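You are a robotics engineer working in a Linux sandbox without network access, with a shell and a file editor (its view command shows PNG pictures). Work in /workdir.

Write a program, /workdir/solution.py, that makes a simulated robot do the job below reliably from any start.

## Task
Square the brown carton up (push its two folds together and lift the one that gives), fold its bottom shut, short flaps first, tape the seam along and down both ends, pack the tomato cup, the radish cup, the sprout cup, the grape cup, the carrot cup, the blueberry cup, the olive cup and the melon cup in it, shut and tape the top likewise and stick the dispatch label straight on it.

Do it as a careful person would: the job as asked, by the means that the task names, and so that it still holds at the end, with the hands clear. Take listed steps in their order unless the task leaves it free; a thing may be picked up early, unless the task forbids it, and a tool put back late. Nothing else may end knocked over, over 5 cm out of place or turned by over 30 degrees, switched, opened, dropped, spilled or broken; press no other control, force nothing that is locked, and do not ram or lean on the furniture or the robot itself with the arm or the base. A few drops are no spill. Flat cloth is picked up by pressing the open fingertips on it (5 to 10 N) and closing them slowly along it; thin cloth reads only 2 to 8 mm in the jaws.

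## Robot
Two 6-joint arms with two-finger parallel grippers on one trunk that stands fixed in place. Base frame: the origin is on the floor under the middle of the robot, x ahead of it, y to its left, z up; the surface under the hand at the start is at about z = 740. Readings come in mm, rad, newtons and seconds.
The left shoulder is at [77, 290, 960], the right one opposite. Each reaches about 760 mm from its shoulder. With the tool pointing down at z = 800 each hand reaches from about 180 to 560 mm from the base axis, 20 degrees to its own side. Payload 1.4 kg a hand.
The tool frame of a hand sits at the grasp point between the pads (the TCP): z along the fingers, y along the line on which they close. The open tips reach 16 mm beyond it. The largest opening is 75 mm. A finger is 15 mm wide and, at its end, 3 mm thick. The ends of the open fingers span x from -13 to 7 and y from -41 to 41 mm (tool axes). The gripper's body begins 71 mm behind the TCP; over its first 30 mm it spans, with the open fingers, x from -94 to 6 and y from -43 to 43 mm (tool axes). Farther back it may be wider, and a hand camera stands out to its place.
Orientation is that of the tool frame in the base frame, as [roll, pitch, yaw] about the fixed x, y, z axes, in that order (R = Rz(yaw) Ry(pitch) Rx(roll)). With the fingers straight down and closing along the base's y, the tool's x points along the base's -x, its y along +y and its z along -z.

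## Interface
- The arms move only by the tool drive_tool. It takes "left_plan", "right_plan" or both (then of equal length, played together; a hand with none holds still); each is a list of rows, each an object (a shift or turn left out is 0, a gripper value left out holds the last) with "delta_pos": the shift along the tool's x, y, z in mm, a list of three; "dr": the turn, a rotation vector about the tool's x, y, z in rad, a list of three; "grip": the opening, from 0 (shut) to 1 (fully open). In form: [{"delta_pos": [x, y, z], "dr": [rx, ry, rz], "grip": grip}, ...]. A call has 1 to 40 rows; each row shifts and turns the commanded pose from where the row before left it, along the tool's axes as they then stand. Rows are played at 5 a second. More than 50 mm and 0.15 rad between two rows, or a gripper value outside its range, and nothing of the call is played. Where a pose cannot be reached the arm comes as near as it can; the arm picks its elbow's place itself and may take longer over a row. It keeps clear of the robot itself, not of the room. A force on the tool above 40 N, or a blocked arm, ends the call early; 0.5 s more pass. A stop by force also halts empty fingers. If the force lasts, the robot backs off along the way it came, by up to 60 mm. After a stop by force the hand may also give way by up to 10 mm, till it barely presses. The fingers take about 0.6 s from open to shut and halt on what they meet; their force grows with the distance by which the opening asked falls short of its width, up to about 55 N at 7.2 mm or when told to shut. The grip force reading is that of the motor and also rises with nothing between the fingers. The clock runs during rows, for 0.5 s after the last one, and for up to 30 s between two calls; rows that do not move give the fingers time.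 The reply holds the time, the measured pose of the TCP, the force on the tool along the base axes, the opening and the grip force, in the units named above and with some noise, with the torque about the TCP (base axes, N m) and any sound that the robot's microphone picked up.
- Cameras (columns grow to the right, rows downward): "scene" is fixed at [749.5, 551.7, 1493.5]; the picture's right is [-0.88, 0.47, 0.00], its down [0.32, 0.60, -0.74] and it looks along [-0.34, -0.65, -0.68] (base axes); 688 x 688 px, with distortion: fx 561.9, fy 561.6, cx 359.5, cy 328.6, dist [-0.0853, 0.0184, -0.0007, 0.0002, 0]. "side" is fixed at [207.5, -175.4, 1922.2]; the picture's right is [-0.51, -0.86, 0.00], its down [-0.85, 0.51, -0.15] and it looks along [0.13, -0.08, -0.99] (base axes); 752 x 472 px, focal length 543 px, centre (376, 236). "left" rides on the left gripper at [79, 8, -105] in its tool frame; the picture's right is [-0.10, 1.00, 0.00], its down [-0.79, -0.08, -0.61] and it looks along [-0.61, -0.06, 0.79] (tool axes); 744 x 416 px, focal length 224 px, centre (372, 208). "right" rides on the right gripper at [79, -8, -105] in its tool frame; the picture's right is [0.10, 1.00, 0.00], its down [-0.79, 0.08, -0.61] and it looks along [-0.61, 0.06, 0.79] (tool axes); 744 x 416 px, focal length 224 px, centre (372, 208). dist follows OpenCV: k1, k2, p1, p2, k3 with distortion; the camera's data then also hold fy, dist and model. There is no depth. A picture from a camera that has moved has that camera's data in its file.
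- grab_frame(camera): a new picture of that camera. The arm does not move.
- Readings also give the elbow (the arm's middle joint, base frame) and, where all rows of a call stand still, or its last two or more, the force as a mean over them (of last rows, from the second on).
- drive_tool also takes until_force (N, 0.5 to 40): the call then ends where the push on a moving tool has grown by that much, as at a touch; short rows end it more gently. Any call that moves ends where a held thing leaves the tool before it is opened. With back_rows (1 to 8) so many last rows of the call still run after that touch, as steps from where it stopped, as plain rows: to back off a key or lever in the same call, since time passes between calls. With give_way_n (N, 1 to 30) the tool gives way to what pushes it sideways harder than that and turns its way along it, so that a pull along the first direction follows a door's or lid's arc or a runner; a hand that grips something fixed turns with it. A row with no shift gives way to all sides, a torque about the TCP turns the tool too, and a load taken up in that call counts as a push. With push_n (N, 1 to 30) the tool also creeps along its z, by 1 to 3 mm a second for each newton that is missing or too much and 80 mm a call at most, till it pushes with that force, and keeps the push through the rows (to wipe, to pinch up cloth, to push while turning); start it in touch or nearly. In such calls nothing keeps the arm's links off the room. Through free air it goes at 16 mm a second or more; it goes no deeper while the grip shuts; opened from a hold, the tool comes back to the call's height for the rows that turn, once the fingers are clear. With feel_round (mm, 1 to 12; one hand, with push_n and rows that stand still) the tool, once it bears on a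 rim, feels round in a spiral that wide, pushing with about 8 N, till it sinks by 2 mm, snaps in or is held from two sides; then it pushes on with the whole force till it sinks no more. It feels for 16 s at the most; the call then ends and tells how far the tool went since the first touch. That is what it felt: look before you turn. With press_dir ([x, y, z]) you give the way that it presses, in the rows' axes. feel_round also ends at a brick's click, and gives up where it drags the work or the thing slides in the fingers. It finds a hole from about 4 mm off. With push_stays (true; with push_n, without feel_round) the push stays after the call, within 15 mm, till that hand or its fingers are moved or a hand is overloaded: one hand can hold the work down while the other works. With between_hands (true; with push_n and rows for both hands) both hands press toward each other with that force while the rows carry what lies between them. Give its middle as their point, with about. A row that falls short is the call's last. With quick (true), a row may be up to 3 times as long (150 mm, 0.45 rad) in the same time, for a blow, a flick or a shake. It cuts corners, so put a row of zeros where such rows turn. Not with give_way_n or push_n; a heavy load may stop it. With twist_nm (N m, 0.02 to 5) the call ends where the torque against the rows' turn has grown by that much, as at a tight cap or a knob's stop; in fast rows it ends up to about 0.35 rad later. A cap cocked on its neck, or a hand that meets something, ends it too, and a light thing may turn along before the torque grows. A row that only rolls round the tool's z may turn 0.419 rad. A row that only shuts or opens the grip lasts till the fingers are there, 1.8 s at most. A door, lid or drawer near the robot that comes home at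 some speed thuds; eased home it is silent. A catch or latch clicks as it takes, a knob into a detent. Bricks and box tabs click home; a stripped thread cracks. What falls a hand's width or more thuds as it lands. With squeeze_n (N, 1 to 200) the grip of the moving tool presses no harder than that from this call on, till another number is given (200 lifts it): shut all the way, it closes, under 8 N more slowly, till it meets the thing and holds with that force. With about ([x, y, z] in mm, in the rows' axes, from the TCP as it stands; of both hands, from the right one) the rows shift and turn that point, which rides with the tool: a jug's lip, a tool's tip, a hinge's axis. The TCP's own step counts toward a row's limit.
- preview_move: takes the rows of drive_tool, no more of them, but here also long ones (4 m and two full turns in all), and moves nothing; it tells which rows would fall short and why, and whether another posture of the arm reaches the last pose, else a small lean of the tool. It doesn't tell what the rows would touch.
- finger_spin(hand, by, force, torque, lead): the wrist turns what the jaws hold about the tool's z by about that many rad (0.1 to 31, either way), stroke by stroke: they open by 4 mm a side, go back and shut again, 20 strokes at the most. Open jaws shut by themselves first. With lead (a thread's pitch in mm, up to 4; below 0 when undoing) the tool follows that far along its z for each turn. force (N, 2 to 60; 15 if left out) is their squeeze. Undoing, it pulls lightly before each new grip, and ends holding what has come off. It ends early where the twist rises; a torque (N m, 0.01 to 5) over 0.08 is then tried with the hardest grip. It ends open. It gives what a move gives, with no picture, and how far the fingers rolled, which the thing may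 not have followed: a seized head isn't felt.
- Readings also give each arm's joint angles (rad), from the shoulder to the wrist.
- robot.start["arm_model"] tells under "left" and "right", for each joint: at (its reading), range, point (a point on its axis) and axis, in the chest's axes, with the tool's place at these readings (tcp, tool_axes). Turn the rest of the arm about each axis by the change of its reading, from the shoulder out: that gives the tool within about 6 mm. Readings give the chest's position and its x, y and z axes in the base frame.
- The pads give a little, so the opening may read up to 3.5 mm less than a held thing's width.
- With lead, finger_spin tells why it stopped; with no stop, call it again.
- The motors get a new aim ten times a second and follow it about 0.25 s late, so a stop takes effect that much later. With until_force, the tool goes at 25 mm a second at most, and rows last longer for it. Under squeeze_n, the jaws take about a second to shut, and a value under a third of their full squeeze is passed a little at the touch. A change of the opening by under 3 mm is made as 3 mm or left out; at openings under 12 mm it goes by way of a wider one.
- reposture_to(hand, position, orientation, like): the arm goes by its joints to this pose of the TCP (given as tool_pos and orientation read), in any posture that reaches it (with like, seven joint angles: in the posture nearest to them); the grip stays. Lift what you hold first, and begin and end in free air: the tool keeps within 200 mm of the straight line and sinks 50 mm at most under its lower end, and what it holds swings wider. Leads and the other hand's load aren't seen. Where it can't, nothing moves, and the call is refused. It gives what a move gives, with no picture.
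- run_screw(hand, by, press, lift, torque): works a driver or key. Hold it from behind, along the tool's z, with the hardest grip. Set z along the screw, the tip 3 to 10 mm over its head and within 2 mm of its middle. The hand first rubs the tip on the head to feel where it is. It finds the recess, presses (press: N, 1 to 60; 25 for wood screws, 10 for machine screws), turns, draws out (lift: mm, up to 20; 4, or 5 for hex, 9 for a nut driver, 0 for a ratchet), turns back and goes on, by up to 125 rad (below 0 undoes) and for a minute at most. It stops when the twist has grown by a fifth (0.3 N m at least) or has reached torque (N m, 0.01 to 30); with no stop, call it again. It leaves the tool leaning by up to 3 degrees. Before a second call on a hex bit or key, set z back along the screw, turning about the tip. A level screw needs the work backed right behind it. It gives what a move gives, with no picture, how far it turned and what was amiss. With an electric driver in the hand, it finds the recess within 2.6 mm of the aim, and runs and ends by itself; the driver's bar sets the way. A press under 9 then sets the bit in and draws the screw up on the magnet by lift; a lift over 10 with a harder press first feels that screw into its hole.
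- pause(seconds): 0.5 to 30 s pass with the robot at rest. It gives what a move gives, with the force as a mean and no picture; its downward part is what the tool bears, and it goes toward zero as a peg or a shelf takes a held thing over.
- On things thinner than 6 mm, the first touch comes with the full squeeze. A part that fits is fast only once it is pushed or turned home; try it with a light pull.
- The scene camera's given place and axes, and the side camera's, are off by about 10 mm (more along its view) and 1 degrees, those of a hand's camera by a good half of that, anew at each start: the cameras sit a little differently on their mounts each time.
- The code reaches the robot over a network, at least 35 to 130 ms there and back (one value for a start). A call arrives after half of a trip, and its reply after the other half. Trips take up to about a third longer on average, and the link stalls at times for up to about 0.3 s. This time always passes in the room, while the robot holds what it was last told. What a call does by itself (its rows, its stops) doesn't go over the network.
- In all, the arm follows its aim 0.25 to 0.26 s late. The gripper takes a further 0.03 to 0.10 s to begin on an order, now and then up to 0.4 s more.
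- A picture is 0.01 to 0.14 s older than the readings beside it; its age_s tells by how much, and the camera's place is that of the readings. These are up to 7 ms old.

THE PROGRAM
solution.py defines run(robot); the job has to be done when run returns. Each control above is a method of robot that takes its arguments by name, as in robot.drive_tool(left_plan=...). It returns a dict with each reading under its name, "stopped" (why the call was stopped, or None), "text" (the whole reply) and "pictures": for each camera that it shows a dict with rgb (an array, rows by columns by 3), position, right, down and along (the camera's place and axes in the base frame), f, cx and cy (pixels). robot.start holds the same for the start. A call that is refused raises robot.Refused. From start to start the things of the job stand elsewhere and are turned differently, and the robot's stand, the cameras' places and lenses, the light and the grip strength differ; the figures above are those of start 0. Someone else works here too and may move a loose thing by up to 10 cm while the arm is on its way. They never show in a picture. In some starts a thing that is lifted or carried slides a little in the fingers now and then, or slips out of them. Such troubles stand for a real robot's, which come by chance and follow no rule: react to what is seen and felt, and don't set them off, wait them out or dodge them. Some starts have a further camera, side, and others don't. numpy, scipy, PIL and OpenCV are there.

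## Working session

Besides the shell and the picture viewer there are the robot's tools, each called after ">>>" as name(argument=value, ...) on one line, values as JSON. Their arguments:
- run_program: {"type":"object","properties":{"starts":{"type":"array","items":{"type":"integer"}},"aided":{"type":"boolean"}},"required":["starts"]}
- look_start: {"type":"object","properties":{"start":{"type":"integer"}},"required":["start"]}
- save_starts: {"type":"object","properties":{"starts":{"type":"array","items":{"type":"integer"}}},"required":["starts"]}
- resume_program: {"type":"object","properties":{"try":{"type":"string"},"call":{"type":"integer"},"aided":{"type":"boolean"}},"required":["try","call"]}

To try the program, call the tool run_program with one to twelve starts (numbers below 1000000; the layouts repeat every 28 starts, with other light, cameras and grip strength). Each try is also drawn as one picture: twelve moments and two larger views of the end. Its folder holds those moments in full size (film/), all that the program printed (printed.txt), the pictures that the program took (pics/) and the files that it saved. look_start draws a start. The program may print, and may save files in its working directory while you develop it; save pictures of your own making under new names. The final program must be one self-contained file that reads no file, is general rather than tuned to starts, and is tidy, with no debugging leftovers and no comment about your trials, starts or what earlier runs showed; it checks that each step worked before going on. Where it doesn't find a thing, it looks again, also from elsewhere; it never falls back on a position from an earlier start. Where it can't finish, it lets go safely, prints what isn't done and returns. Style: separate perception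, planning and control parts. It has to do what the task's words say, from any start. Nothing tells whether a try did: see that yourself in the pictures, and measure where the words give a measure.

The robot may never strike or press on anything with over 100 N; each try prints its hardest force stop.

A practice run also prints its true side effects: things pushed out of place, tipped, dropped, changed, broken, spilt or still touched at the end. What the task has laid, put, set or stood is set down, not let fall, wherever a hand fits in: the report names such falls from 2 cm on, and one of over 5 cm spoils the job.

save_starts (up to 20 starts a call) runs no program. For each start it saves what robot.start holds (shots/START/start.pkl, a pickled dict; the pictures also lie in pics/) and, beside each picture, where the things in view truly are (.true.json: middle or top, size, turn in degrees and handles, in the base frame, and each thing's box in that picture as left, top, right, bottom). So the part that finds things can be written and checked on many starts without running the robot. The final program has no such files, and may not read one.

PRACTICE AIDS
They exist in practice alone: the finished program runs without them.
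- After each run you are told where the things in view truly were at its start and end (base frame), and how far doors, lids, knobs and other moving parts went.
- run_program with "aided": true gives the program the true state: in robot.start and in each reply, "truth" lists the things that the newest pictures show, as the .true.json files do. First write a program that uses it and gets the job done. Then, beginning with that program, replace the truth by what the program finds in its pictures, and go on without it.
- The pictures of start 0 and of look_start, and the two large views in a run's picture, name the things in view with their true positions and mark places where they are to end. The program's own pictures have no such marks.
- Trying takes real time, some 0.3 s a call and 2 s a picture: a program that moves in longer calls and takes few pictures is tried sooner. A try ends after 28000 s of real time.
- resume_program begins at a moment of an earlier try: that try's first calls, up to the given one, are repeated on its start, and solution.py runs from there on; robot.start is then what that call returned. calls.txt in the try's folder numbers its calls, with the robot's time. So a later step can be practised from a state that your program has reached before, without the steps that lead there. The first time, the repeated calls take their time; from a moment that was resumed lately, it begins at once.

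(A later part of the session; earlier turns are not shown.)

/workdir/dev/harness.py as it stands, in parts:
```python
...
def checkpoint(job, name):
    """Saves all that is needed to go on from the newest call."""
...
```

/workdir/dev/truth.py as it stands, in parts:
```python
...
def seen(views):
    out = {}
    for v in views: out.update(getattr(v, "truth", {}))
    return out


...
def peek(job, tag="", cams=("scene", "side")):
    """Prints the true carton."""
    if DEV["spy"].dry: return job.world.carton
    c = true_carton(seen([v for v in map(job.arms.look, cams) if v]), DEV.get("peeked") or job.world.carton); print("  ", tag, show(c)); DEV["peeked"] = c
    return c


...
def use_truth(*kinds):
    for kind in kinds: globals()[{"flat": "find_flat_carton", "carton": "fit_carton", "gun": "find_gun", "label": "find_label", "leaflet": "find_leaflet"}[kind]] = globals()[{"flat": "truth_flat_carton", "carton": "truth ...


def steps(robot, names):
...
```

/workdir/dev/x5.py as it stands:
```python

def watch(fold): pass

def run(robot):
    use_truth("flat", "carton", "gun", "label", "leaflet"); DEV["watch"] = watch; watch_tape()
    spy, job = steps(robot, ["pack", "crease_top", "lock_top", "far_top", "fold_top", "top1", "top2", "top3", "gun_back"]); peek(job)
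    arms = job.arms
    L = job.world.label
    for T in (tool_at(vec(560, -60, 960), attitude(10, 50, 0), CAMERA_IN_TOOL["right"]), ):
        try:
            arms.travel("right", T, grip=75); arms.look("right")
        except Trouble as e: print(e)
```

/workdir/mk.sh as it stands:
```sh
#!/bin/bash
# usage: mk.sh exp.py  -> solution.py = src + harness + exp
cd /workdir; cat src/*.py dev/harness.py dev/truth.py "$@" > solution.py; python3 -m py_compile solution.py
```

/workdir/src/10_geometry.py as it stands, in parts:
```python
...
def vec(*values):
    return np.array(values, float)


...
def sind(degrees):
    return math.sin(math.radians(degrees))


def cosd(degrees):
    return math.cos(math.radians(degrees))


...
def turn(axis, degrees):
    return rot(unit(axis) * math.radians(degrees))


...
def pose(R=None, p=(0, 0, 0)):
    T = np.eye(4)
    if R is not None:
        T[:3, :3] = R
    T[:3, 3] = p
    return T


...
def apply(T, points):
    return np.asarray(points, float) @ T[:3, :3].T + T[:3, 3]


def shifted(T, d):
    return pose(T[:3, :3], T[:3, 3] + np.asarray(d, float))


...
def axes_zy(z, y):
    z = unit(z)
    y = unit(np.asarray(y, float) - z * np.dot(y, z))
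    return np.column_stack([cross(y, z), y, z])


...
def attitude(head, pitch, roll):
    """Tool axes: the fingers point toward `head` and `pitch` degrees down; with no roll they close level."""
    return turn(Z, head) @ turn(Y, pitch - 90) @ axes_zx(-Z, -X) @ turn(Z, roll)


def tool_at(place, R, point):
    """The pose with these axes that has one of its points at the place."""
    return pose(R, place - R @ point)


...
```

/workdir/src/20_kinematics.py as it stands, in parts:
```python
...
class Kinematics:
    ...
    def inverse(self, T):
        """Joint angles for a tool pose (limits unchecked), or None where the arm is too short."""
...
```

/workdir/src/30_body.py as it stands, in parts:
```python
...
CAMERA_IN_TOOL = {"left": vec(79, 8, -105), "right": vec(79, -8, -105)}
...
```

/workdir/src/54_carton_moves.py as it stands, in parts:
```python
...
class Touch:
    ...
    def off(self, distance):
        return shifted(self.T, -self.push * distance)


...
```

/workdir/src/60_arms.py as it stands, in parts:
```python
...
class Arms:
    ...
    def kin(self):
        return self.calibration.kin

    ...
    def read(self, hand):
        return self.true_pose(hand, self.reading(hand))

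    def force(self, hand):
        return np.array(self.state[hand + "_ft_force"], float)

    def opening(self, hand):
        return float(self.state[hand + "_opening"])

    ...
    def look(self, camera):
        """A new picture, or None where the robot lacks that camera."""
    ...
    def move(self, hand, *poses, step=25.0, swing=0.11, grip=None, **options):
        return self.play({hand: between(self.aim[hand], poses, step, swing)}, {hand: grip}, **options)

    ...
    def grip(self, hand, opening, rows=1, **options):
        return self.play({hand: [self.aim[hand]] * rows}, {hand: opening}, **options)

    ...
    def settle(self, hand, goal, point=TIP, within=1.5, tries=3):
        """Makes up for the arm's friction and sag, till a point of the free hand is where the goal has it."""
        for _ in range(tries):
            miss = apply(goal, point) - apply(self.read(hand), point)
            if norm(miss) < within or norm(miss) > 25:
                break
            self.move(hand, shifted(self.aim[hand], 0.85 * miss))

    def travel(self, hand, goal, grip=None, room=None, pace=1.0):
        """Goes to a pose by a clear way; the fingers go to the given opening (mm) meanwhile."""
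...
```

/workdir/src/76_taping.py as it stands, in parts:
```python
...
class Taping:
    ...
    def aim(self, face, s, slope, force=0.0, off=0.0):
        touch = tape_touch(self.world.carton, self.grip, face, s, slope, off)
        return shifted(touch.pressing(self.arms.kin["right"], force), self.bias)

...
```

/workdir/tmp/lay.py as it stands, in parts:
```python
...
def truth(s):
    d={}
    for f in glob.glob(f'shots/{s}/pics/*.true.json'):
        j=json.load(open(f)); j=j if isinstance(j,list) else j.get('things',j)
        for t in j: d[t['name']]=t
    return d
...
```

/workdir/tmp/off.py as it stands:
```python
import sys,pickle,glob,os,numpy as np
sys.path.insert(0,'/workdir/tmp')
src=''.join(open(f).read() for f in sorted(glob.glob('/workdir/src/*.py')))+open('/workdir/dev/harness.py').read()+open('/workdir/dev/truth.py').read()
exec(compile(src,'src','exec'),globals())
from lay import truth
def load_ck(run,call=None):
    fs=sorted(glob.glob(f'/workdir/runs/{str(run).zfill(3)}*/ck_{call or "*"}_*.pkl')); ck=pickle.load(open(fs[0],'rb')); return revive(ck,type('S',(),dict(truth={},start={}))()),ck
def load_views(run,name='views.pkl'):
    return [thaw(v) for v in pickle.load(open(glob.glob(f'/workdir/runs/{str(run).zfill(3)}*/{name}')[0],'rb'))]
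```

```bash
cd /workdir && cat dev/fake.py; cat dry.sh; cat dev/harness.py | sed -n 1,100p
```

```text
"""python3 dev/fake.py start N | RUN[_start] CALL  - dry run of solution.py on an ideal arm"""
import sys,glob,os,pickle,numpy as np
sys.path.insert(0,'tmp')
G={'__name__':'sol'}; exec(compile(open('solution.py').read(),'solution.py','exec'),G); globals().update({k:v for k,v in G.items() if k not in('__name__','run')})
from lay import truth
class Fake:
    class Refused(Exception): pass
    def __init__(self,state,tr,pics,ck=None):
        self.start=dict(state,truth=tr,pictures=pics); self.s={k:v for k,v in state.items() if k!='pictures'}; self.tr=tr; self.pics=pics; self.ck=ck
        if ck: a=thaw(ck['job'])['arms']; self.kin=a.nominal; self.T=a.command
        else:
            self.kin={h:Kinematics(state,h) for h in HANDS}
            self.T={h:pose(Rotation.from_euler('xyz',state[h+'_orientation']).as_matrix(),state[h+'_tool_pos']) for h in HANDS}
    def grab_frame(self,camera):
        p=self.pics[camera]
        if camera not in HANDS and self.s['t']>60: p=dict(p,rgb=p['rgb']*0+90)
        if camera in HANDS:
            T=pose(Rotation.from_euler('xyz',self.s[camera+'_orientation']).as_matrix(),self.s[camera+'_tool_pos'])@camera_mount(camera)
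            p=dict(p,position=T[:3,3],right=T[:3,0],down=T[:3,1],along=T[:3,2],rgb=p['rgb']*0+90)
        return dict(self.s,truth=self.tr,pictures={camera:p})
    def pause(self,**k): return dict(self.s)
    def drive_tool(self,**k):
        txt=''
        for h in HANDS:
            m=9
            for r in k.get(h+'_plan',[]):
                assert norm(r['delta_pos'])<=50 and norm(r['dr'])<=0.15,r
                self.T[h]=self.T[h]@pose(rot(r['dr']),r['delta_pos']); q=self.kin[h].inverse(self.T[h])
                if self.kin[h].margin(q)<m: m=self.kin[h].margin(q); w=q
                if 'grip' in r: self.s[h+'_opening']=r['grip']*75 or {'take_cup':51,'take_gun':22,'stand_up':2.7}.get(sys._getframe(4).f_code.co_name,0)
                if q is not None: self.s[h+'_joint angles']=np.insert(q,2,0).tolist()
            if m<0.04: txt+=f'!! {h} margin {m:.2f} q={np.round(w,2).tolist() if w is not None else None}\n'
            if h+'_plan' in k: self.s[h+'_tool_pos']=self.T[h][:3,3].tolist(); self.s[h+'_orientation']=Rotation.from_matrix(self.T[h][:3,:3]).as_euler('xyz').tolist(); self.s[h+'_ft_force']=[0,0,0]
            self.s['t']+=0.25+0.2*len(k.get(h+'_plan',[]))/(1+('left_plan' in k and 'right_plan' in k))
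        self.s.update(text=txt,stopped=None); return dict(self.s)
def make(a,b):
    if a=='start':
        st=pickle.load(open(f'/workdir/shots/{b}/start.pkl','rb')); return Fake(st,list(truth(int(b)).values()),st['pictures'])
    f=glob.glob(f'/workdir/runs/{a.zfill(3)}*/ck_{b}_*.pkl')[0]; ck=pickle.load(open(f,'rb'))
    return Fake(thaw(ck['job'])['arms'].state,list(ck['truth'].values()),pickle.load(open('/workdir/shots/0/start.pkl','rb'))['pictures'],ck)
if __name__=='__main__':
    robot=make(*sys.argv[1:3]); os.makedirs('tmp/dry',exist_ok=True); os.chdir('tmp/dry')
    G['run'](robot)
#!/bin/bash
# dry.sh RUN CALL [lines]: dry run, shows warnings and the verdict
cd /workdir; python3 dev/fake.py $1 $2 > tmp/dry.txt 2>&1; rc=$?
grep -v "^$" tmp/dry.txt | grep "!!" | cut -c1-200 | head -5; tail -n ${3:-0} tmp/dry.txt | cut -c1-220
if [ $rc = 0 ]; then echo DRY OK; else grep -v '^ *[~^]*$' tmp/dry.txt | tail -n 6 | cut -c1-200; echo DRY FAIL; fi


# ------------------------------------------------------------- dev harness
import sys, pickle, os, glob, time, traceback
np.set_printoptions(precision=1, suppress=True, linewidth=220)


class Spy:
    """Dev wrapper round the robot: logs calls, keeps the newest truth."""
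    def __init__(self, robot):
        self.r = robot; self.Refused = robot.Refused; self.calls = 0; self.start = dict(robot.start); self.t = robot.start["t"]
        self.truth = {}; self.note(robot.start); self.dry = type(robot).__name__ == 'Fake'; self.arms = None; self.log = open("trace.txt", "w")
    def note(self, r):
        self.fresh = {t["name"]: t for t in r.get("truth", []) or []}
        self.truth.update(self.fresh); self.t = r.get("t", self.t)
    def grab_frame(self, camera):
        r = self.r.grab_frame(camera=camera); self.calls += 1; self.note(r)
        c = self.fresh.get("brown carton")
        print("%3d %5.1f look %s" % (self.calls, self.t, camera), " ".join("%s=%d" % ("".join(w[0] for w in n.split()[2:]), t["now"]) for n, t in self.fresh.items() if "now" in t), (c["centre"], c["yaw"], c["tilt"]) if c else "", file=self.log, flush=True)
        return r
    def pause(self, **k):
        self.calls += 1; r = self.r.pause(**k); self.note(r); return r
    def drive_tool(self, **k):
        r = self.r.drive_tool(**k); self.calls += 1; self.t = r["t"]
        f = sys._getframe(1)
        while f.f_code.co_name in ("play", "move", "both", "grip", "settle", "travel") and f.f_back: f = f.f_back
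        s = "%3d %5.1f %-16s" % (self.calls, r["t"], "%s:%d" % (f.f_code.co_name[:14], f.f_lineno))
        keep = self.arms.state; self.arms.state = r
        for h in HANDS:
            if h + "_plan" in k:
                T = self.arms.read(h); A = self.arms.aim[h]
                s += " %s%s e%s a%.0f F%s o%.1f" % (h[0].upper(), np.round(T[:3, 3]).astype(int), np.round(T[:3, 3] - A[:3, 3]).astype(int), math.degrees(gap(T, A)[1]), np.round(r[h + "_ft_force"]).astype(int), r[h + "_opening"])
        self.arms.state = keep
        extra = [l for l in r["text"].split("\n") if l.strip() and not l.startswith(("t:", "left_", "right_", "stops so", "stopped in", "chest", "left joints", "right joints", "truth", "hardest"))]
        s += " " + (r["stopped"] or "")[:80] + " | ".join(extra)[:130]
        print(s, file=self.log, flush=True)
        if r["stopped"] or [l for l in extra if not l.startswith("heard: rip")]: print(s)
        return r


def signature(state):
    return tuple(np.round(list(state["left_tool_pos"]) + list(state["right_tool_pos"]), 0)), state["t"]


def checkpoint(job, name):
    """Saves all that is needed to go on from the newest call."""
    arms = job.arms; spy = arms.robot; cal = arms.calibration
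    keep = cal.views, cal.sightings; cal.views, cal.sightings = [], []
    state = arms.state; arms.robot = None; arms.state = {k: v for k, v in state.items() if k != "pictures"}
    pickle.dump(dict(job=pickle_free({k: v for k, v in job.__dict__.items() if k in ("world", "arms") or type(v).__name__ not in globals() or type(v).__name__ in ("Carton", "Touch")}), calls=spy.calls, t=spy.t, sig=signature(state), name=name, cams=list(spy.start["pictures"]), truth=spy.truth), open("ck_%d_%s.pkl" % (spy.calls, name), "wb"))
    arms.robot, arms.state = spy, state; cal.views, cal.sightings = keep
    print("== %s done: call %d, t %.0f" % (name, spy.calls, spy.t))


def pickle_free(o):
    """Objects of this file's classes as plain data."""
    if type(o).__name__ in globals() and hasattr(o, "__dict__") and not isinstance(o, type):
        return {"__cls": type(o).__name__, "d": pickle_free(o.__dict__)}
    if isinstance(o, dict): return {k: pickle_free(v) for k, v in o.items()}
    if isinstance(o, (list, tuple)): return type(o)(pickle_free(v) for v in o)
    return o


def thaw(o):
    if isinstance(o, dict) and "__cls" in o:
        x = object.__new__(globals()[o["__cls"]]); x.__dict__.update(thaw(o["d"])); return x
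    if isinstance(o, dict): return {k: thaw(v) for k, v in o.items()}
    if isinstance(o, (list, tuple)): return type(o)(thaw(v) for v in o)
    return o


def ck_robot():
    class R: start = pickle.load(open("/workdir/shots/0/start.pkl", "rb"))
    return R


def revive(ck, spy):
    saved = thaw(ck["job"]); job = Job(ck_robot()); arms = job.arms
    job.world.__dict__.update(saved.pop("world").__dict__); arms.__dict__.update({k: v for k, v in saved.pop("arms").__dict__.items() if k != "world"}); job.__dict__.update(saved)
    arms.load = {h: l if isinstance(l, Load) else NO_LOAD for h, l in arms.load.items()}
    arms.nominal = arms.calibration.nominal; arms.robot = spy; spy.calls = ck["calls"]; spy.truth = {**ck["truth"], **spy.truth}
    spy.start["pictures"] = dict.fromkeys(ck["cams"])
    return job


def begin(robot):
    """A new job, or the one saved at the moment that is resumed. Also gives the name of the last step done."""
    spy = Spy(robot); last = None
    if spy.dry and robot.ck: job, last = revive(robot.ck, spy), robot.ck["name"]
    elif robot.start["t"] < 0.01: job = Job(spy)
    else:
        cks = [pickle.load(open(f, "rb")) for f in sorted(glob.glob("/workdir/runs/*/ck_*.pkl"))[::-1]]
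        ck = min(cks, key=lambda c: abs(c["t"] - robot.start["t"]) + norm(np.subtract(c["sig"][0], signature(robot.start)[0])))
        job, last = revive(ck, spy), ck["name"]
    spy.arms = job.arms
    return spy, job, last


def true_cups(spy):
    return {n[:-4]: vec(*t["centre"]) - Z * 30 for n, t in spy.truth.items() if n.endswith(" cup")}
```

```bash
cd /workdir && python3 - <<'EOF'
p='dev/fake.py'; s=open(p).read()
s=s.replace("{'take_cup':51,'take_gun':22,'stand_up':2.7}.get(sys._getframe(4).f_code.co_name,0)","next((HELD[f.name] for f in traceback.extract_stack()[::-1][:7] if f.name in HELD),0)")
s=s.replace("class Fake:","import traceback\nHELD={'take_cup':51,'take_gun':22,'stand_up':2.7,'slide':2.7,'take_lying_cup':46}\nclass Fake:")
open(p,'w').write(s)
EOF
./dry.sh 085 585 12
```

```text
== crease_top done: call 609, t 1118
== lock_top done: call 623, t 1136
== far_top done: call 637, t 1156
== fold_top done: call 661, t 1191
== top1 done: call 689, t 1255
== top2 done: call 697, t 1273
== top3 done: call 711, t 1304
== gun_back done: call 723, t 1323
a pose is out of the right arm's reach
DRY OK
```

```bash
cd /workdir && python3 - <<'EOF'
s=open('dev/x5.py').read()
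a=s.index('    for T in (tool_at')
s=s[:a]+'''    for hand, at, head, pitch in (("right", (430, -30, 1010), 20, 5), ("right", (430, -100, 1010), 15, 0), ("right", (L[0, 3] - 130, L[1, 3], 930), 0, 60), ("right", (L[0, 3] - 190, L[1, 3] + 60, 850), -20, 40)):
        try:
            arms.travel(hand, tool_at(vec(*at), attitude(head, max(pitch, 35), 0), CAMERA_IN_TOOL[hand]), grip=75); arms.look(hand)
        except Trouble as e: print(e)
'''
open('dev/x5.py','w').write(s)
EOF
./mk.sh dev/x5.py;./dry.sh 085 585 5
```

```text
== fold_top done: call 661, t 1191
== top1 done: call 689, t 1255
== top2 done: call 697, t 1273
== top3 done: call 711, t 1304
== gun_back done: call 723, t 1323
DRY OK
```

>>> resume_program(try="085_start11", call=585, aided=true)

```text
start 11: the program ran to its end; ended at 1390 s after 178 calls; force stops 0; side effects: none; picture: runs/089_start11/film.png
truly, at the start (base frame, mm): brown carton middle [435.0, 65.0, 742.0], turned -90.0 degrees; tomato cup middle [408.0, 251.0, 770.0], turned 72.0 degrees; brown carton inside top [393.0, 65.0, 828.0], turned -90.0 degrees; radish cup middle [323.0, -532.0, 770.0], turned 174.0 degrees; sprout cup middle [404.0, 373.0, 770.0], turned 97.0 degrees; grape cup middle [504.0, 273.0, 770.0], turned 157.0 degrees; carrot cup middle [660.0, 352.0, 770.0], turned 110.0 degrees; blueberry cup middle [569.0, 384.0, 770.0], turned 164.0 degrees; olive cup middle [620.0, 210.0, 770.0], turned -94.0 degrees; melon cup middle [778.0, 278.0, 770.0], turned -145.0 degrees; dispatch label middle [510.0, -475.0, 815.0], turned -90.0 degrees; brown carton back bottom flap middle [344.0, -105.0, 752.0], turned to 0.0 degrees (shut 90.0, open 0.0); brown carton front bottom flap middle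 [344.0, 65.0, 742.0], turned to 0.0 degrees (shut 90.0, open 0.0); brown carton left bottom flap middle [348.0, 105.0, 749.0], turned to 0.0 degrees (shut 90.0, open 0.0); brown carton back wall middle [435.0, -105.0, 752.0], turned to 178.0 degrees (shut 90.0, open 0.0); brown carton left wall middle [435.0, 105.0, 749.0], turned to 2.0 degrees (shut 90.0, open 0.0)
truly, at the end (base frame, mm): brown carton middle [513.0, -80.0, 790.0], turned -86.0 degrees; tomato cup middle [469.0, 14.0, 777.0], turned 36.0 degrees; brown carton inside top [426.0, -86.0, 748.0], turned -86.0 degrees; radish cup middle [371.0, 7.0, 777.0], turned -58.0 degrees; sprout cup middle [484.0, -174.0, 777.0], turned -4.0 degrees; grape cup middle [500.0, 350.0, 764.0], turned 174.0 degrees; carrot cup middle [428.0, 229.0, 764.0], turned 42.0 degrees; blueberry cup middle [484.0, -78.0, 773.0], turned 67.0 degrees; olive cup middle [374.0, -88.0, 773.0], turned -168.0 degrees; melon cup middle [429.0, -117.0, 776.0], turned 101.0 degrees; dispatch label middle [510.0, -475.0, 815.0], turned -90.0 degrees; label feeder middle [536.0, -475.0, 777.0], turned -90.0 degrees; red tape gun middle [454.0, -342.0, 769.0], turned 10.0 degrees; brown carton right wall middle [434.0, -211.0, 790.0], turned to 90.6 degrees (shut 90.0, open 0.0); brown carton right top flap middle [432.0, -168.0, 834.0], turned to 90.0 degrees (shut 90.0, open 0.0); brown carton right bottom flap middle [432.0, -168.0, 745.0], turned to 89.8 degrees (shut 90.0, open 0.0)
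truly, parts that move: brown carton back bottom flap turns from 90 (shut) to 0 (open) degrees: 0 at the start, 0 to 0 on the way, 0 at the end; brown carton front bottom flap turns from 90 (shut) to 0 (open) degrees: 0 at the start, 0 to 90 on the way, 90 at the end; brown carton left bottom flap turns from 90 (shut) to 0 (open) degrees: 0 at the start, 0 to 89.9 on the way, 89.8 at the end; brown carton back wall turns from 90 (shut) to 0 (open) degrees: 178 at the start, 87.9 to 178 on the way, 89.4 at the end; brown carton left wall turns from 90 (shut) to 0 (open) degrees: 2 at the start, 2 to 92.1 on the way, 90.6 at the end; brown carton back top flap turns from 90 (shut) to 0 (open) degrees: 1.1 at the start, 0.5 to 90.3 on the way, 90.3 at the end; brown carton left top flap turns from 90 (shut) to 0 (open) degrees: 0.9 at the start, -1.1 to 113.2 on the way, 90 at the end; brown carton front top flap turns from 90 (shut) to 0 (open) degrees: 1.1 at the start, 0.1 to 90.3 on the way, 90.1 at the end
 [144.   8.  49.] b115 c [-0. -0.] -85 90 90 
   ('top', 135, 115, 0, 8)      read [137.   3.  73.] true [137.   7.  71.] b115 c [ 0. -0.] -85 90 90 
   ('top', 115, 115, 1)         read [117.   2.  66.] true [117.   6.  65.] b115 c [ 0. -0.] -85 90 90 
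   ('top', 113, 115, 8)         read [115.  -2.  62.] true [116.   3.  63.] b114 c [ 0. -0.] -85 90 90 rip
   ('top', 90, 105, 8)          read [93. -1. 62.] true [92.  5. 65.] b105 c [ 0. -0.] -85 90 90 rip
   ('top', 60, 85, 9)           read [66. -1. 62.] true [66.  6. 65.] b85 c [ 0. -0.] -85 90 90 rip
   ('top', 0, 65, 9)            read [ 9. -1. 64.] true [ 9.  4. 65.] b64 c [ 0. -0.] -85 90 90 rip, 
   ('top', -50, 50, 9)          read [-45.   1.  64.] true [-43.   5.  64.] b50 c [ 0. -0.] -85 90 90 rip, 
   ('top', -90, 35, 9)          read [-90.   1.  62.] true [-86.   3.  65.] b35 c [ 0. -0.] -85 90 90 rip, 
   ('top', -115, 25, 9)         read [-116.    1.   61.] true [-112.    3.   65.] b25 c [0. 0.] -85 90 90 rip
== top1 done: call 709, t 1303
   ('top', -118, 25, 9)         read [-120.    0.   61.] true [-115.    3.   64.] b25 c [ 0. -0.] -85 90 90 
   ('top', -122, 25, 0, 2)      read [-124.    1.   65.] true [-121.    4.   65.] b26 c [ 0. -0.] -85 90 90 
   ('left', 5, 25, 0, 5)        read [-150.   -0.   43.] true [-147.    2.   43.] b26 c [ 0. -0.] -85 90 90 
   ('left', 10, 25, 6)          read [-142.   -1.   37.] true [-144.    1.   35.] b27 c [ 0. -0.] -85 90 90 rip
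   ('left', 40, 25, 6)          read [-142.   -1.   10.] true [-143.   -0.    9.] b26 c [ 0. -0.] -85 90 90 rip
722 1323.5 roll:1988        R[403 212 883] e[-5 15  7] a9 F[-3 -3  0] o21.8 heard: snap, rip
   ('left', 68, 25, 6)          read [-141.   -1.  -18.] true [-144.    1.  -20.] b27 c [ 0. -0.] -85 90 90 snap,
== top2 done: call 723, t 1324
   ('left', 68, 28, 0, 10)      read [-154.    0.  -21.] true [-152.    1.  -23.] b29 c [ 0. -0.] -85 90 90 
   ('left', 66, 55, 0, 50)      read [-197.    1.  -17.] true [-198.    0.  -20.] b56 c [-2. -2.] -86 90 90 
   ('left', 64, 75, 0, 85)      read [-227.    1.  -15.] true [-230.   -1.  -17.] b76 c [-2. -2.] -86 90 90 
732 1338.8 roll:1988        R[407 147 971] e[-6 -1  0] a1 F[ 2  6 -6] o21.8 heard: snap
   ('left', 62, 86, 0, 110)     read [-253.    0.  -12.] true [-255.    1.  -14.] b86 c [-2. -2.] -86 90 90 snap
== top3 done: call 740, t 1357
== gun_back done: call 753, t 1379
    at [426. -84. 790.] yaw -86 pitch 0 roll 0 skew 89 up [90, 90, 90, 90] low [90, 90, 90, 90]
```

```bash
cd /workdir && ls runs/089_start11/pics | tail -14 | grep png | tr '\n' ' '; python3 mont.py 89 right 2 1 -4: ; grep -h "snap" runs/0{77,78,79}*/trace.txt | cut -c1-140
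```

```text
806_right.png 818_scene.png 819_side.png 821_right.png 823_right.png 825_right.png 827_right.png runs/089_start11 4 (832, 1488, 3)
266 504.9 roll:1680        R[ 387   92 1051] e[-3 -1  2] a1 F[ 1 -1 -1] o21.8 heard: snap
252 493.2 roll:1680        R[ 380  170 1052] e[-3 -1  0] a1 F[ 0  3 -5] o21.8 heard: snap
```

View /workdir/tmp/m.png

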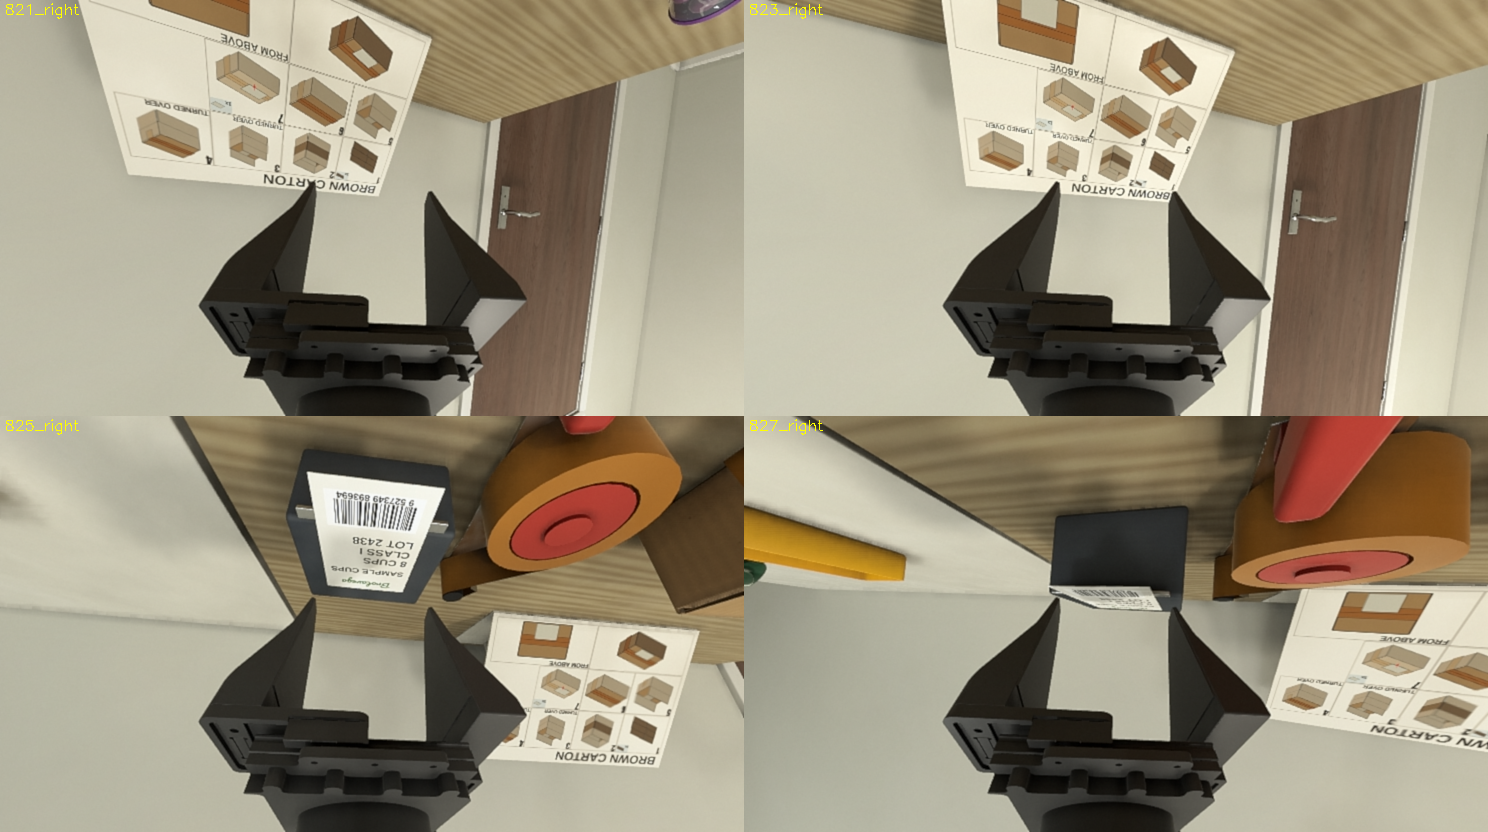

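```bash
cd /workdir && python3 - <<'EOF'
import cv2,numpy as np
im=cv2.imread('runs/089_start11/pics/825_right.png')
src=np.float32([[657,350-416+0],[0,0],[0,0],[0,0]])
a=cv2.resize(cv2.rotate(im[185:360,460:710],cv2.ROTATE_180),None,fx=3.2,fy=3.2,interpolation=cv2.INTER_CUBIC)
im=cv2.imread('runs/089_start11/pics/821_right.png')
b=cv2.resize(cv2.rotate(im[0:130,130:420],cv2.ROTATE_180),None,fx=2.76,fy=2.76,interpolation=cv2.INTER_CUBIC)
im=cv2.imread('runs/089_start11/pics/818_scene.png')
c=cv2.resize(im[250:470,370:560],None,fx=3.2,fy=3.2,interpolation=cv2.INTER_CUBIC)
out=np.zeros((920,1410,3),np.uint8); out[:560,:800]=a; out[560:560+b.shape[0],:b.shape[1]]=b; out[:c.shape[0],802:802+c.shape[1]]=c
cv2.imwrite('tmp/m.png',out)
import json
EOF
grep -h "feeder" -r runs/089_start11/printed.txt | head -2; python3 - <<'EOF'
exec(open('/workdir/tmp/off.py').read())
job,ck=load_ck(89,753); print(ck['truth'].get('label feeder'),ck['truth'].get('dispatch label'))
EOF
```

```text
{'name': 'label feeder', 'centre': [536.0, -475.0, 777.0], 'size': [120.0, 118.0, 75.0], 'yaw': -90.0, 'tilt': 0, 'foot_top_z': [740.0, 815.0]} {'name': 'dispatch label', 'centre': [510.0, -475.0, 815.0], 'size': [76.0, 114.0, 0.0], 'yaw': -90.0, 'tilt': 0, 'foot_top_z': [814.0, 816.0]}
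```

View /workdir/tmp/m.png

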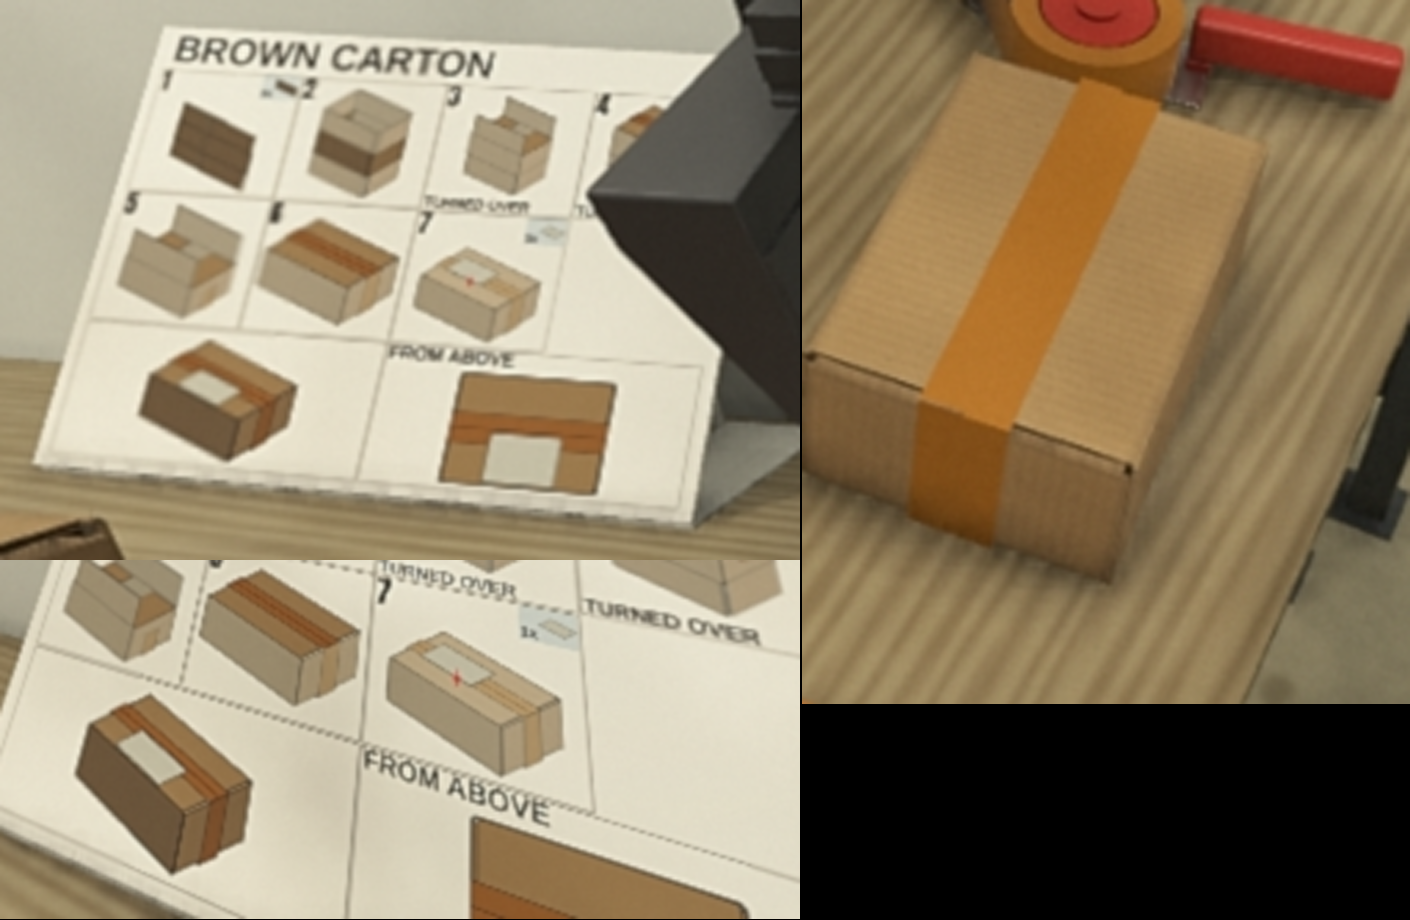

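```bash
cd /workdir && python3 - <<'EOF'
from PIL import Image
im=Image.open('runs/089_start11/film.png')
im.crop((230,690,520,860)).resize((1450,850),Image.LANCZOS).save('tmp/a.png')
EOF
```

```text
(no output)
```

View /workdir/tmp/a.png

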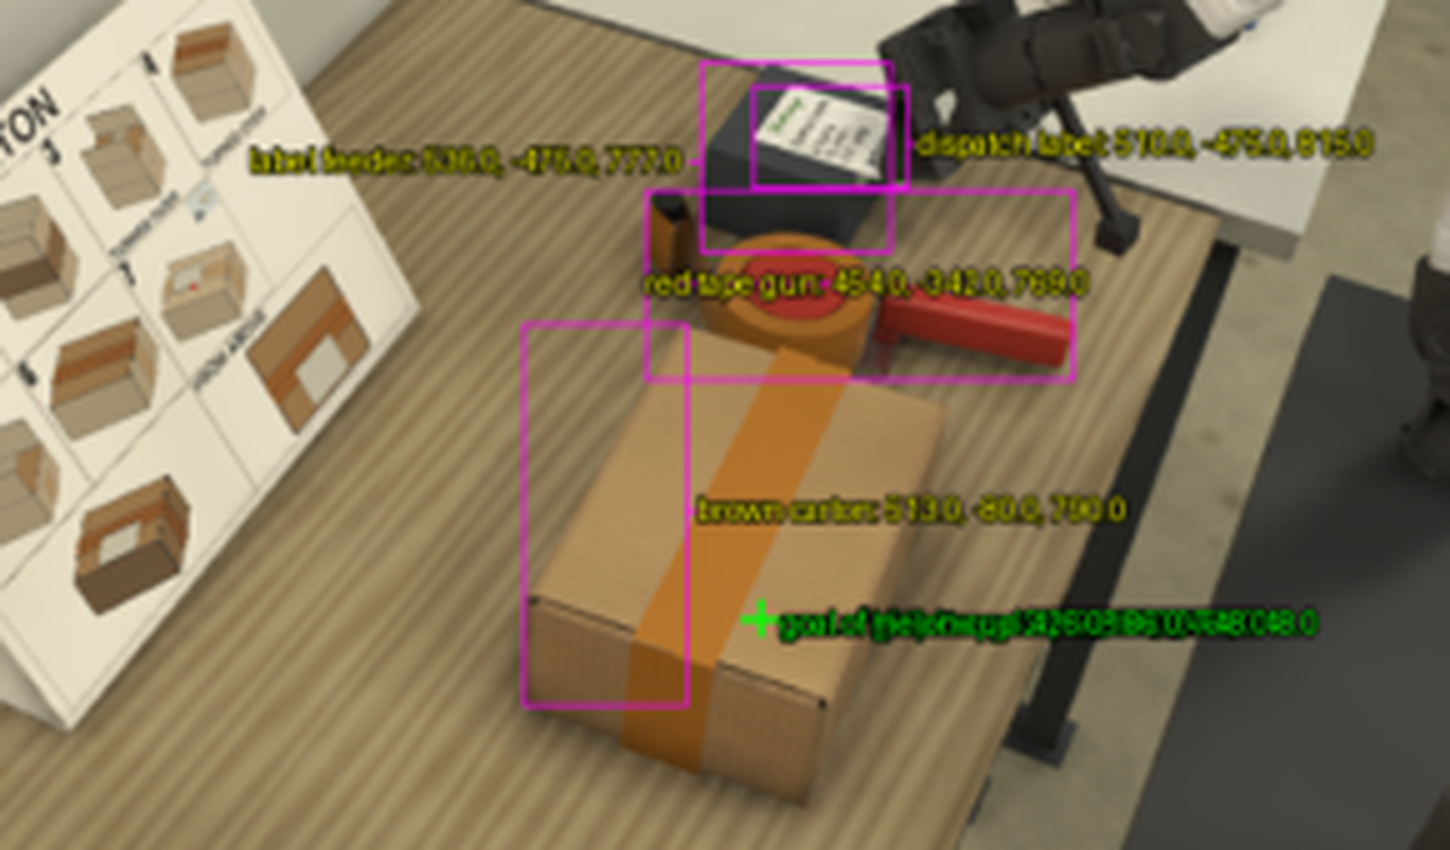

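```bash
cd /workdir; cat > tmp/t5.py <<'EOF'
exec(open('/workdir/tmp/off.py').read())
job,ck=load_ck(89,753); kin=job.arms.kin["right"]
def label_grip(L,slant,pitch,flip=1):
    R=turn(L[:3,0],-pitch)@axes_zy(L[:3,1]*cosd(slant)+L[:3,0]*sind(slant),flip*Z)
    return tool_at(apply(L,[0,-47,0]),R,vec(-5,0,8))
def m(T):
    q=kin.inverse(T)
    if q is None: return "   X "
    d=np.minimum(q-kin.low,kin.high-q); return " %d:%3.0f"%(d.argmin(),100*d.min())
opts=[(0,20),(0,35),(20,10),(20,20),(20,35),(35,10),(35,20),(35,35),(55,20),(55,35)]
print("        ","".join("%6s"%("%d/%d"%o) for o in opts))
for s in (0,1,3,4,5,6,9,11,13,17,18,20,23,24):
    l=truth(s)['dispatch label']; L=pose(turn(Z,l['yaw']),l['centre'])
    print("%2d %4d %4d"%(s,*l['centre'][:2]),"".join(m(label_grip(L,*o)) for o in opts))
c=job.world.carton
for y in (46,-46):
    L=c.T@pose(turn(Z,90),[0,y,50]); print("carton",y,"".join(m(label_grip(L,*o)) for o in opts))
EOF
python3 tmp/t5.py
```

```text
           0/20  0/35 20/10 20/20 20/35 35/10 35/20 35/35 55/20 55/35
 0  388 -591  4: 35 4: 60 3:  0 3: 42 2: 63 3:-33 3:  0 2: 42 3:-41 3: -1
 1  410 -575  4: 44 4: 67 3:-17 3: 24 2: 54 3:-44 3:-11 2: 37 3:-41 3:  1
 3  767   25  2: 28   X  5: 55 5: 62 2: 42 5: 54 5: 60 2: 55 5: 59 2: 43
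 4  522 -605  3: 53 5: 90 3: -5 3: 27 5: 78 3:-13 3: 17 3: 65 3: 14 3: 55
 5  388 -623  4: 29 4: 55 4: 27 4: 40 4: 64 3: 10 3: 44 2: 74 3:-10 3: 21
 6  518 -643  4: 49 4: 70 3: 28 3: 61 4:100 3:  7 3: 34 3: 75 3: 10 3: 41
 9  603 -493  3: 32 5: 41 3:  6 5: 36 5: 29 3: 22 5: 24 5: 13 5:-34 5:-41
11  510 -475  3: 37 2: 71 3:-33 3:  4 2: 50 3:-43 3:-10 2: 44 3:-12 3: 36
13  410 -475  2: 36 2: 46 3:-68 3:-23 2: 19 3:-96 3:-58 2:  8 3:-70 3: -8
17  469 -556  4: 30 4: 56 4: 38 4: 49 4: 72 3:  2 3: 34 2: 73 3:-11 3: 20
18  615 -490  3: 44 5: 69 3:  1 3: 33 5: 60 3:  2 3: 33 5: 54 5: 45 5: 43
20  452 -493  3:-13 2: 32 3:-65 3:-20 2: 28 3:-51 3: -5 5: 33 5:  2 5:-10
23  366 -620  4: 39 4: 63 3: -7 3: 34 2: 59 3:-37 3: -4 2: 40 3:-40 3:  0
24  618 -502  4: 75 4: 89 3: 14 3: 45 5: 86 3:  3 3: 30 3: 73 3: 20 3: 55
carton 46  4: 28 4: 54 4: 22 4: 36 4: 60 3: 21 4: 56 4: 75 3:  3 3: 35
carton -46  4: 29 4: 54 4: 19 4: 34 4: 60 3: -9 3: 35 2: 40 3:-37 3:  8
```

```bash
cd /workdir && cat > dev/x6.py <<'EOF'

def label_grip(L, slant, pitch):
    R = turn(L[:3, 0], -pitch) @ axes_zy(L[:3, 1] * cosd(slant) + L[:3, 0] * sind(slant), Z)
    return tool_at(apply(L, [0, -47, 0]), R, vec(-5, 0, 8))

def see(job, tag):
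    t = seen([job.arms.look(c) for c in ("scene", "right")]); k = t.get("dispatch label", {}); f = t.get("label feeder", {})
    print(tag, apply(job.arms.read("right"), [-5, 0, 8]).round(), "o%.1f" % job.arms.opening("right"), job.arms.force("right").round(), [k.get(n) for n in ("centre", "size", "yaw", "tilt", "foot_top_z")], f.get("centre"), job.arms.heard)

def run(robot):
    use_truth("flat", "carton", "gun", "label", "leaflet")
    spy, job = steps(robot, ["gun_back"]); arms = job.arms; L = job.world.label
    peek(job)
    T = label_grip(L, 0, 25)
    arms.travel("right", shifted(T, -L[:3, 1] * 45), grip=34); arms.settle("right", shifted(T, -L[:3, 1] * 45)); see(job, "before")
    arms.move("right", shifted(arms.aim["right"], L[:3, 1] * 45), step=10); see(job, "round")
    arms.grip("right", 0, 3, squeeze_n=200); see(job, "shut")
    T = arms.aim["right"]
    for back, up in ((3, 12), (5, 30), (5, 60), (5, 90), (10, 130)):
        arms.move("right", shifted(T, -L[:3, 1] * back + Z * up), step=5); see(job, "pull")
    job.world.label = None
    checkpoint(job, "label_held")
EOF
./mk.sh dev/x6.py;./dry.sh 089 753 0
```

```text
DRY OK
```

>>> resume_program(try="089_start11", call=753, aided=true)

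```text
start 11: the program ran to its end; ended at 1400 s after 27 calls; force stops 0; side effects: cup label is still touched; picture: runs/090_start11/film.png
truly, at the start (base frame, mm): brown carton middle [435.0, 65.0, 742.0], turned -90.0 degrees; tomato cup middle [408.0, 251.0, 770.0], turned 72.0 degrees; brown carton inside top [393.0, 65.0, 828.0], turned -90.0 degrees; radish cup middle [323.0, -532.0, 770.0], turned 174.0 degrees; sprout cup middle [404.0, 373.0, 770.0], turned 97.0 degrees; grape cup middle [504.0, 273.0, 770.0], turned 157.0 degrees; carrot cup middle [660.0, 352.0, 770.0], turned 110.0 degrees; blueberry cup middle [569.0, 384.0, 770.0], turned 164.0 degrees; olive cup middle [620.0, 210.0, 770.0], turned -94.0 degrees; melon cup middle [778.0, 278.0, 770.0], turned -145.0 degrees; dispatch label middle [510.0, -475.0, 815.0], turned -90.0 degrees; brown carton back bottom flap middle [344.0, -105.0, 752.0], turned to 0.0 degrees (shut 90.0, open 0.0); brown carton front bottom flap middle [344.0, 65.0, 742.0], turned to 0.0 degrees (shut 90.0, open 0.0); brown carton left bottom flap middle [348.0, 105.0, 749.0], turned to 0.0 degrees (shut 90.0, open 0.0); brown carton back wall middle [435.0, -105.0, 752.0], turned to 178.0 degrees (shut 90.0, open 0.0); brown carton left wall middle [435.0, 105.0, 749.0], turned to 2.0 degrees (shut 90.0, open 0.0)
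truly, at the end (base frame, mm): brown carton middle [513.0, -80.0, 790.0], turned -86.0 degrees; tomato cup middle [469.0, 14.0, 777.0], turned 36.0 degrees; brown carton inside top [426.0, -86.0, 748.0], turned -86.0 degrees; radish cup middle [371.0, 7.0, 777.0], turned -58.0 degrees; sprout cup middle [484.0, -174.0, 777.0], turned -4.0 degrees; grape cup middle [500.0, 350.0, 764.0], turned 174.0 degrees; carrot cup middle [428.0, 229.0, 764.0], turned 42.0 degrees; blueberry cup middle [484.0, -78.0, 773.0], turned 67.0 degrees; olive cup middle [374.0, -88.0, 773.0], turned -168.0 degrees; melon cup middle [429.0, -117.0, 776.0], turned 101.0 degrees; dispatch label middle [492.0, -474.0, 918.0], turned -91.0 degrees; label feeder middle [536.0, -475.0, 777.0], turned -90.0 degrees; red tape gun middle [454.0, -342.0, 769.0], turned 10.0 degrees; brown carton right wall middle [434.0, -211.0, 790.0], turned to 90.6 degrees (shut 90.0, open 0.0); brown carton right top flap middle [432.0, -168.0, 834.0], turned to 90.0 degrees (shut 90.0, open 0.0); brown carton right bottom flap middle [432.0, -168.0, 745.0], turned to 89.8 degrees (shut 90.0, open 0.0)
truly, parts that move: brown carton back bottom flap turns from 90 (shut) to 0 (open) degrees: 0 at the start, 0 to 0 on the way, 0 at the end; brown carton front bottom flap turns from 90 (shut) to 0 (open) degrees: 0 at the start, 0 to 90 on the way, 90 at the end; brown carton left bottom flap turns from 90 (shut) to 0 (open) degrees: 0 at the start, 0 to 89.9 on the way, 89.8 at the end; brown carton back wall turns from 90 (shut) to 0 (open) degrees: 178 at the start, 87.9 to 178 on the way, 89.4 at the end; brown carton left wall turns from 90 (shut) to 0 (open) degrees: 2 at the start, 2 to 92.1 on the way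, 90.6 at the end; brown carton back top flap turns from 90 (shut) to 0 (open) degrees: 1.1 at the start, 0.5 to 90.3 on the way, 90.3 at the end; brown carton left top flap turns from 90 (shut) to 0 (open) degrees: 0.9 at the start, -1.1 to 113.2 on the way, 90 at the end; brown carton front top flap turns from 90 (shut) to 0 (open) degrees: 1.1 at the start, 0.1 to 90.3 on the way, 90.1 at the end
    at [426. -84. 790.] yaw -86 pitch 0 roll 0 skew 89 up [90, 90, 90, 90] low [90, 90, 90, 90]
before [ 417. -475.  815.] o33.8 [-1. -0. -4.] [[510.0, -475.0, 815.0], [76.0, 114.0, 0.0], -90.0, 0, [814.0, 816.0]] [536.0, -475.0, 777.0] 
round [ 463. -476.  821.] o33.8 [-2.  1.  2.] [[510.0, -475.0, 815.0], [76.0, 114.0, 0.0], -90.0, 0, [814.0, 816.0]] [536.0, -475.0, 777.0] 
shut [ 466. -476.  827.] o0.2 [-3.  0.  6.] [[514.0, -475.0, 823.0], [76.0, 114.0, 0.0], -90.0, 0, [815.0, 831.0]] [536.0, -475.0, 777.0] 
pull [ 460. -475.  831.] o0.2 [ 2. -2. -1.] [[509.0, -472.0, 824.0], [76.0, 114.0, 0.0], -90.0, 2, [815.0, 833.0]] [536.0, -475.0, 777.0] 
pull [ 457. -476.  848.] o0.2 [ 4. -1. -4.] [[506.0, -473.0, 833.0], [76.0, 114.0, 0.0], -90.0, 18, [815.0, 851.0]] [536.0, -475.0, 777.0] 
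pull [ 457. -474.  878.] o0.2 [ 1.  0. -3.] [[497.0, -473.0, 848.0], [76.0, 114.0, 0.0], -90.0, 38, [815.0, 881.0]] [536.0, -475.0, 777.0] 
pull [ 457. -475.  909.] o0.2 [ 1. -1. -3.] [[498.0, -473.0, 879.0], [76.0, 114.0, 0.0], -90.0, 38, [846.0, 912.0]] [536.0, -475.0, 777.0] 
pull [ 450. -475.  947.] o0.2 [ 1.  0. -3.] [[492.0, -474.0, 918.0], [76.0, 114.0, 0.0], -91.0, 39, [885.0, 951.0]] [536.0, -475.0, 777.0] 
== label_held done: call 780, t 1399
```

```bash
cd /workdir && python3 mont.py 90 right 3 1.25 : 170,60,570,330; cp tmp/m.png tmp/m1.png; python3 mont.py 90 scene 5 1.9 1: 440,110,600,260; python3 -c "
import cv2,numpy as np
a=cv2.imread('tmp/m1.png');b=cv2.imread('tmp/m.png');w=max(a.shape[1],b.shape[1])
cv2.imwrite('tmp/m.png',np.vstack([np.pad(i,((0,0),(0,w-i.shape[1]),(0,0))) for i in (a,b)]))"
```

```text
runs/090_start11 8 (1014, 1500, 3)
runs/090_start11 8 (570, 1520, 3)
```

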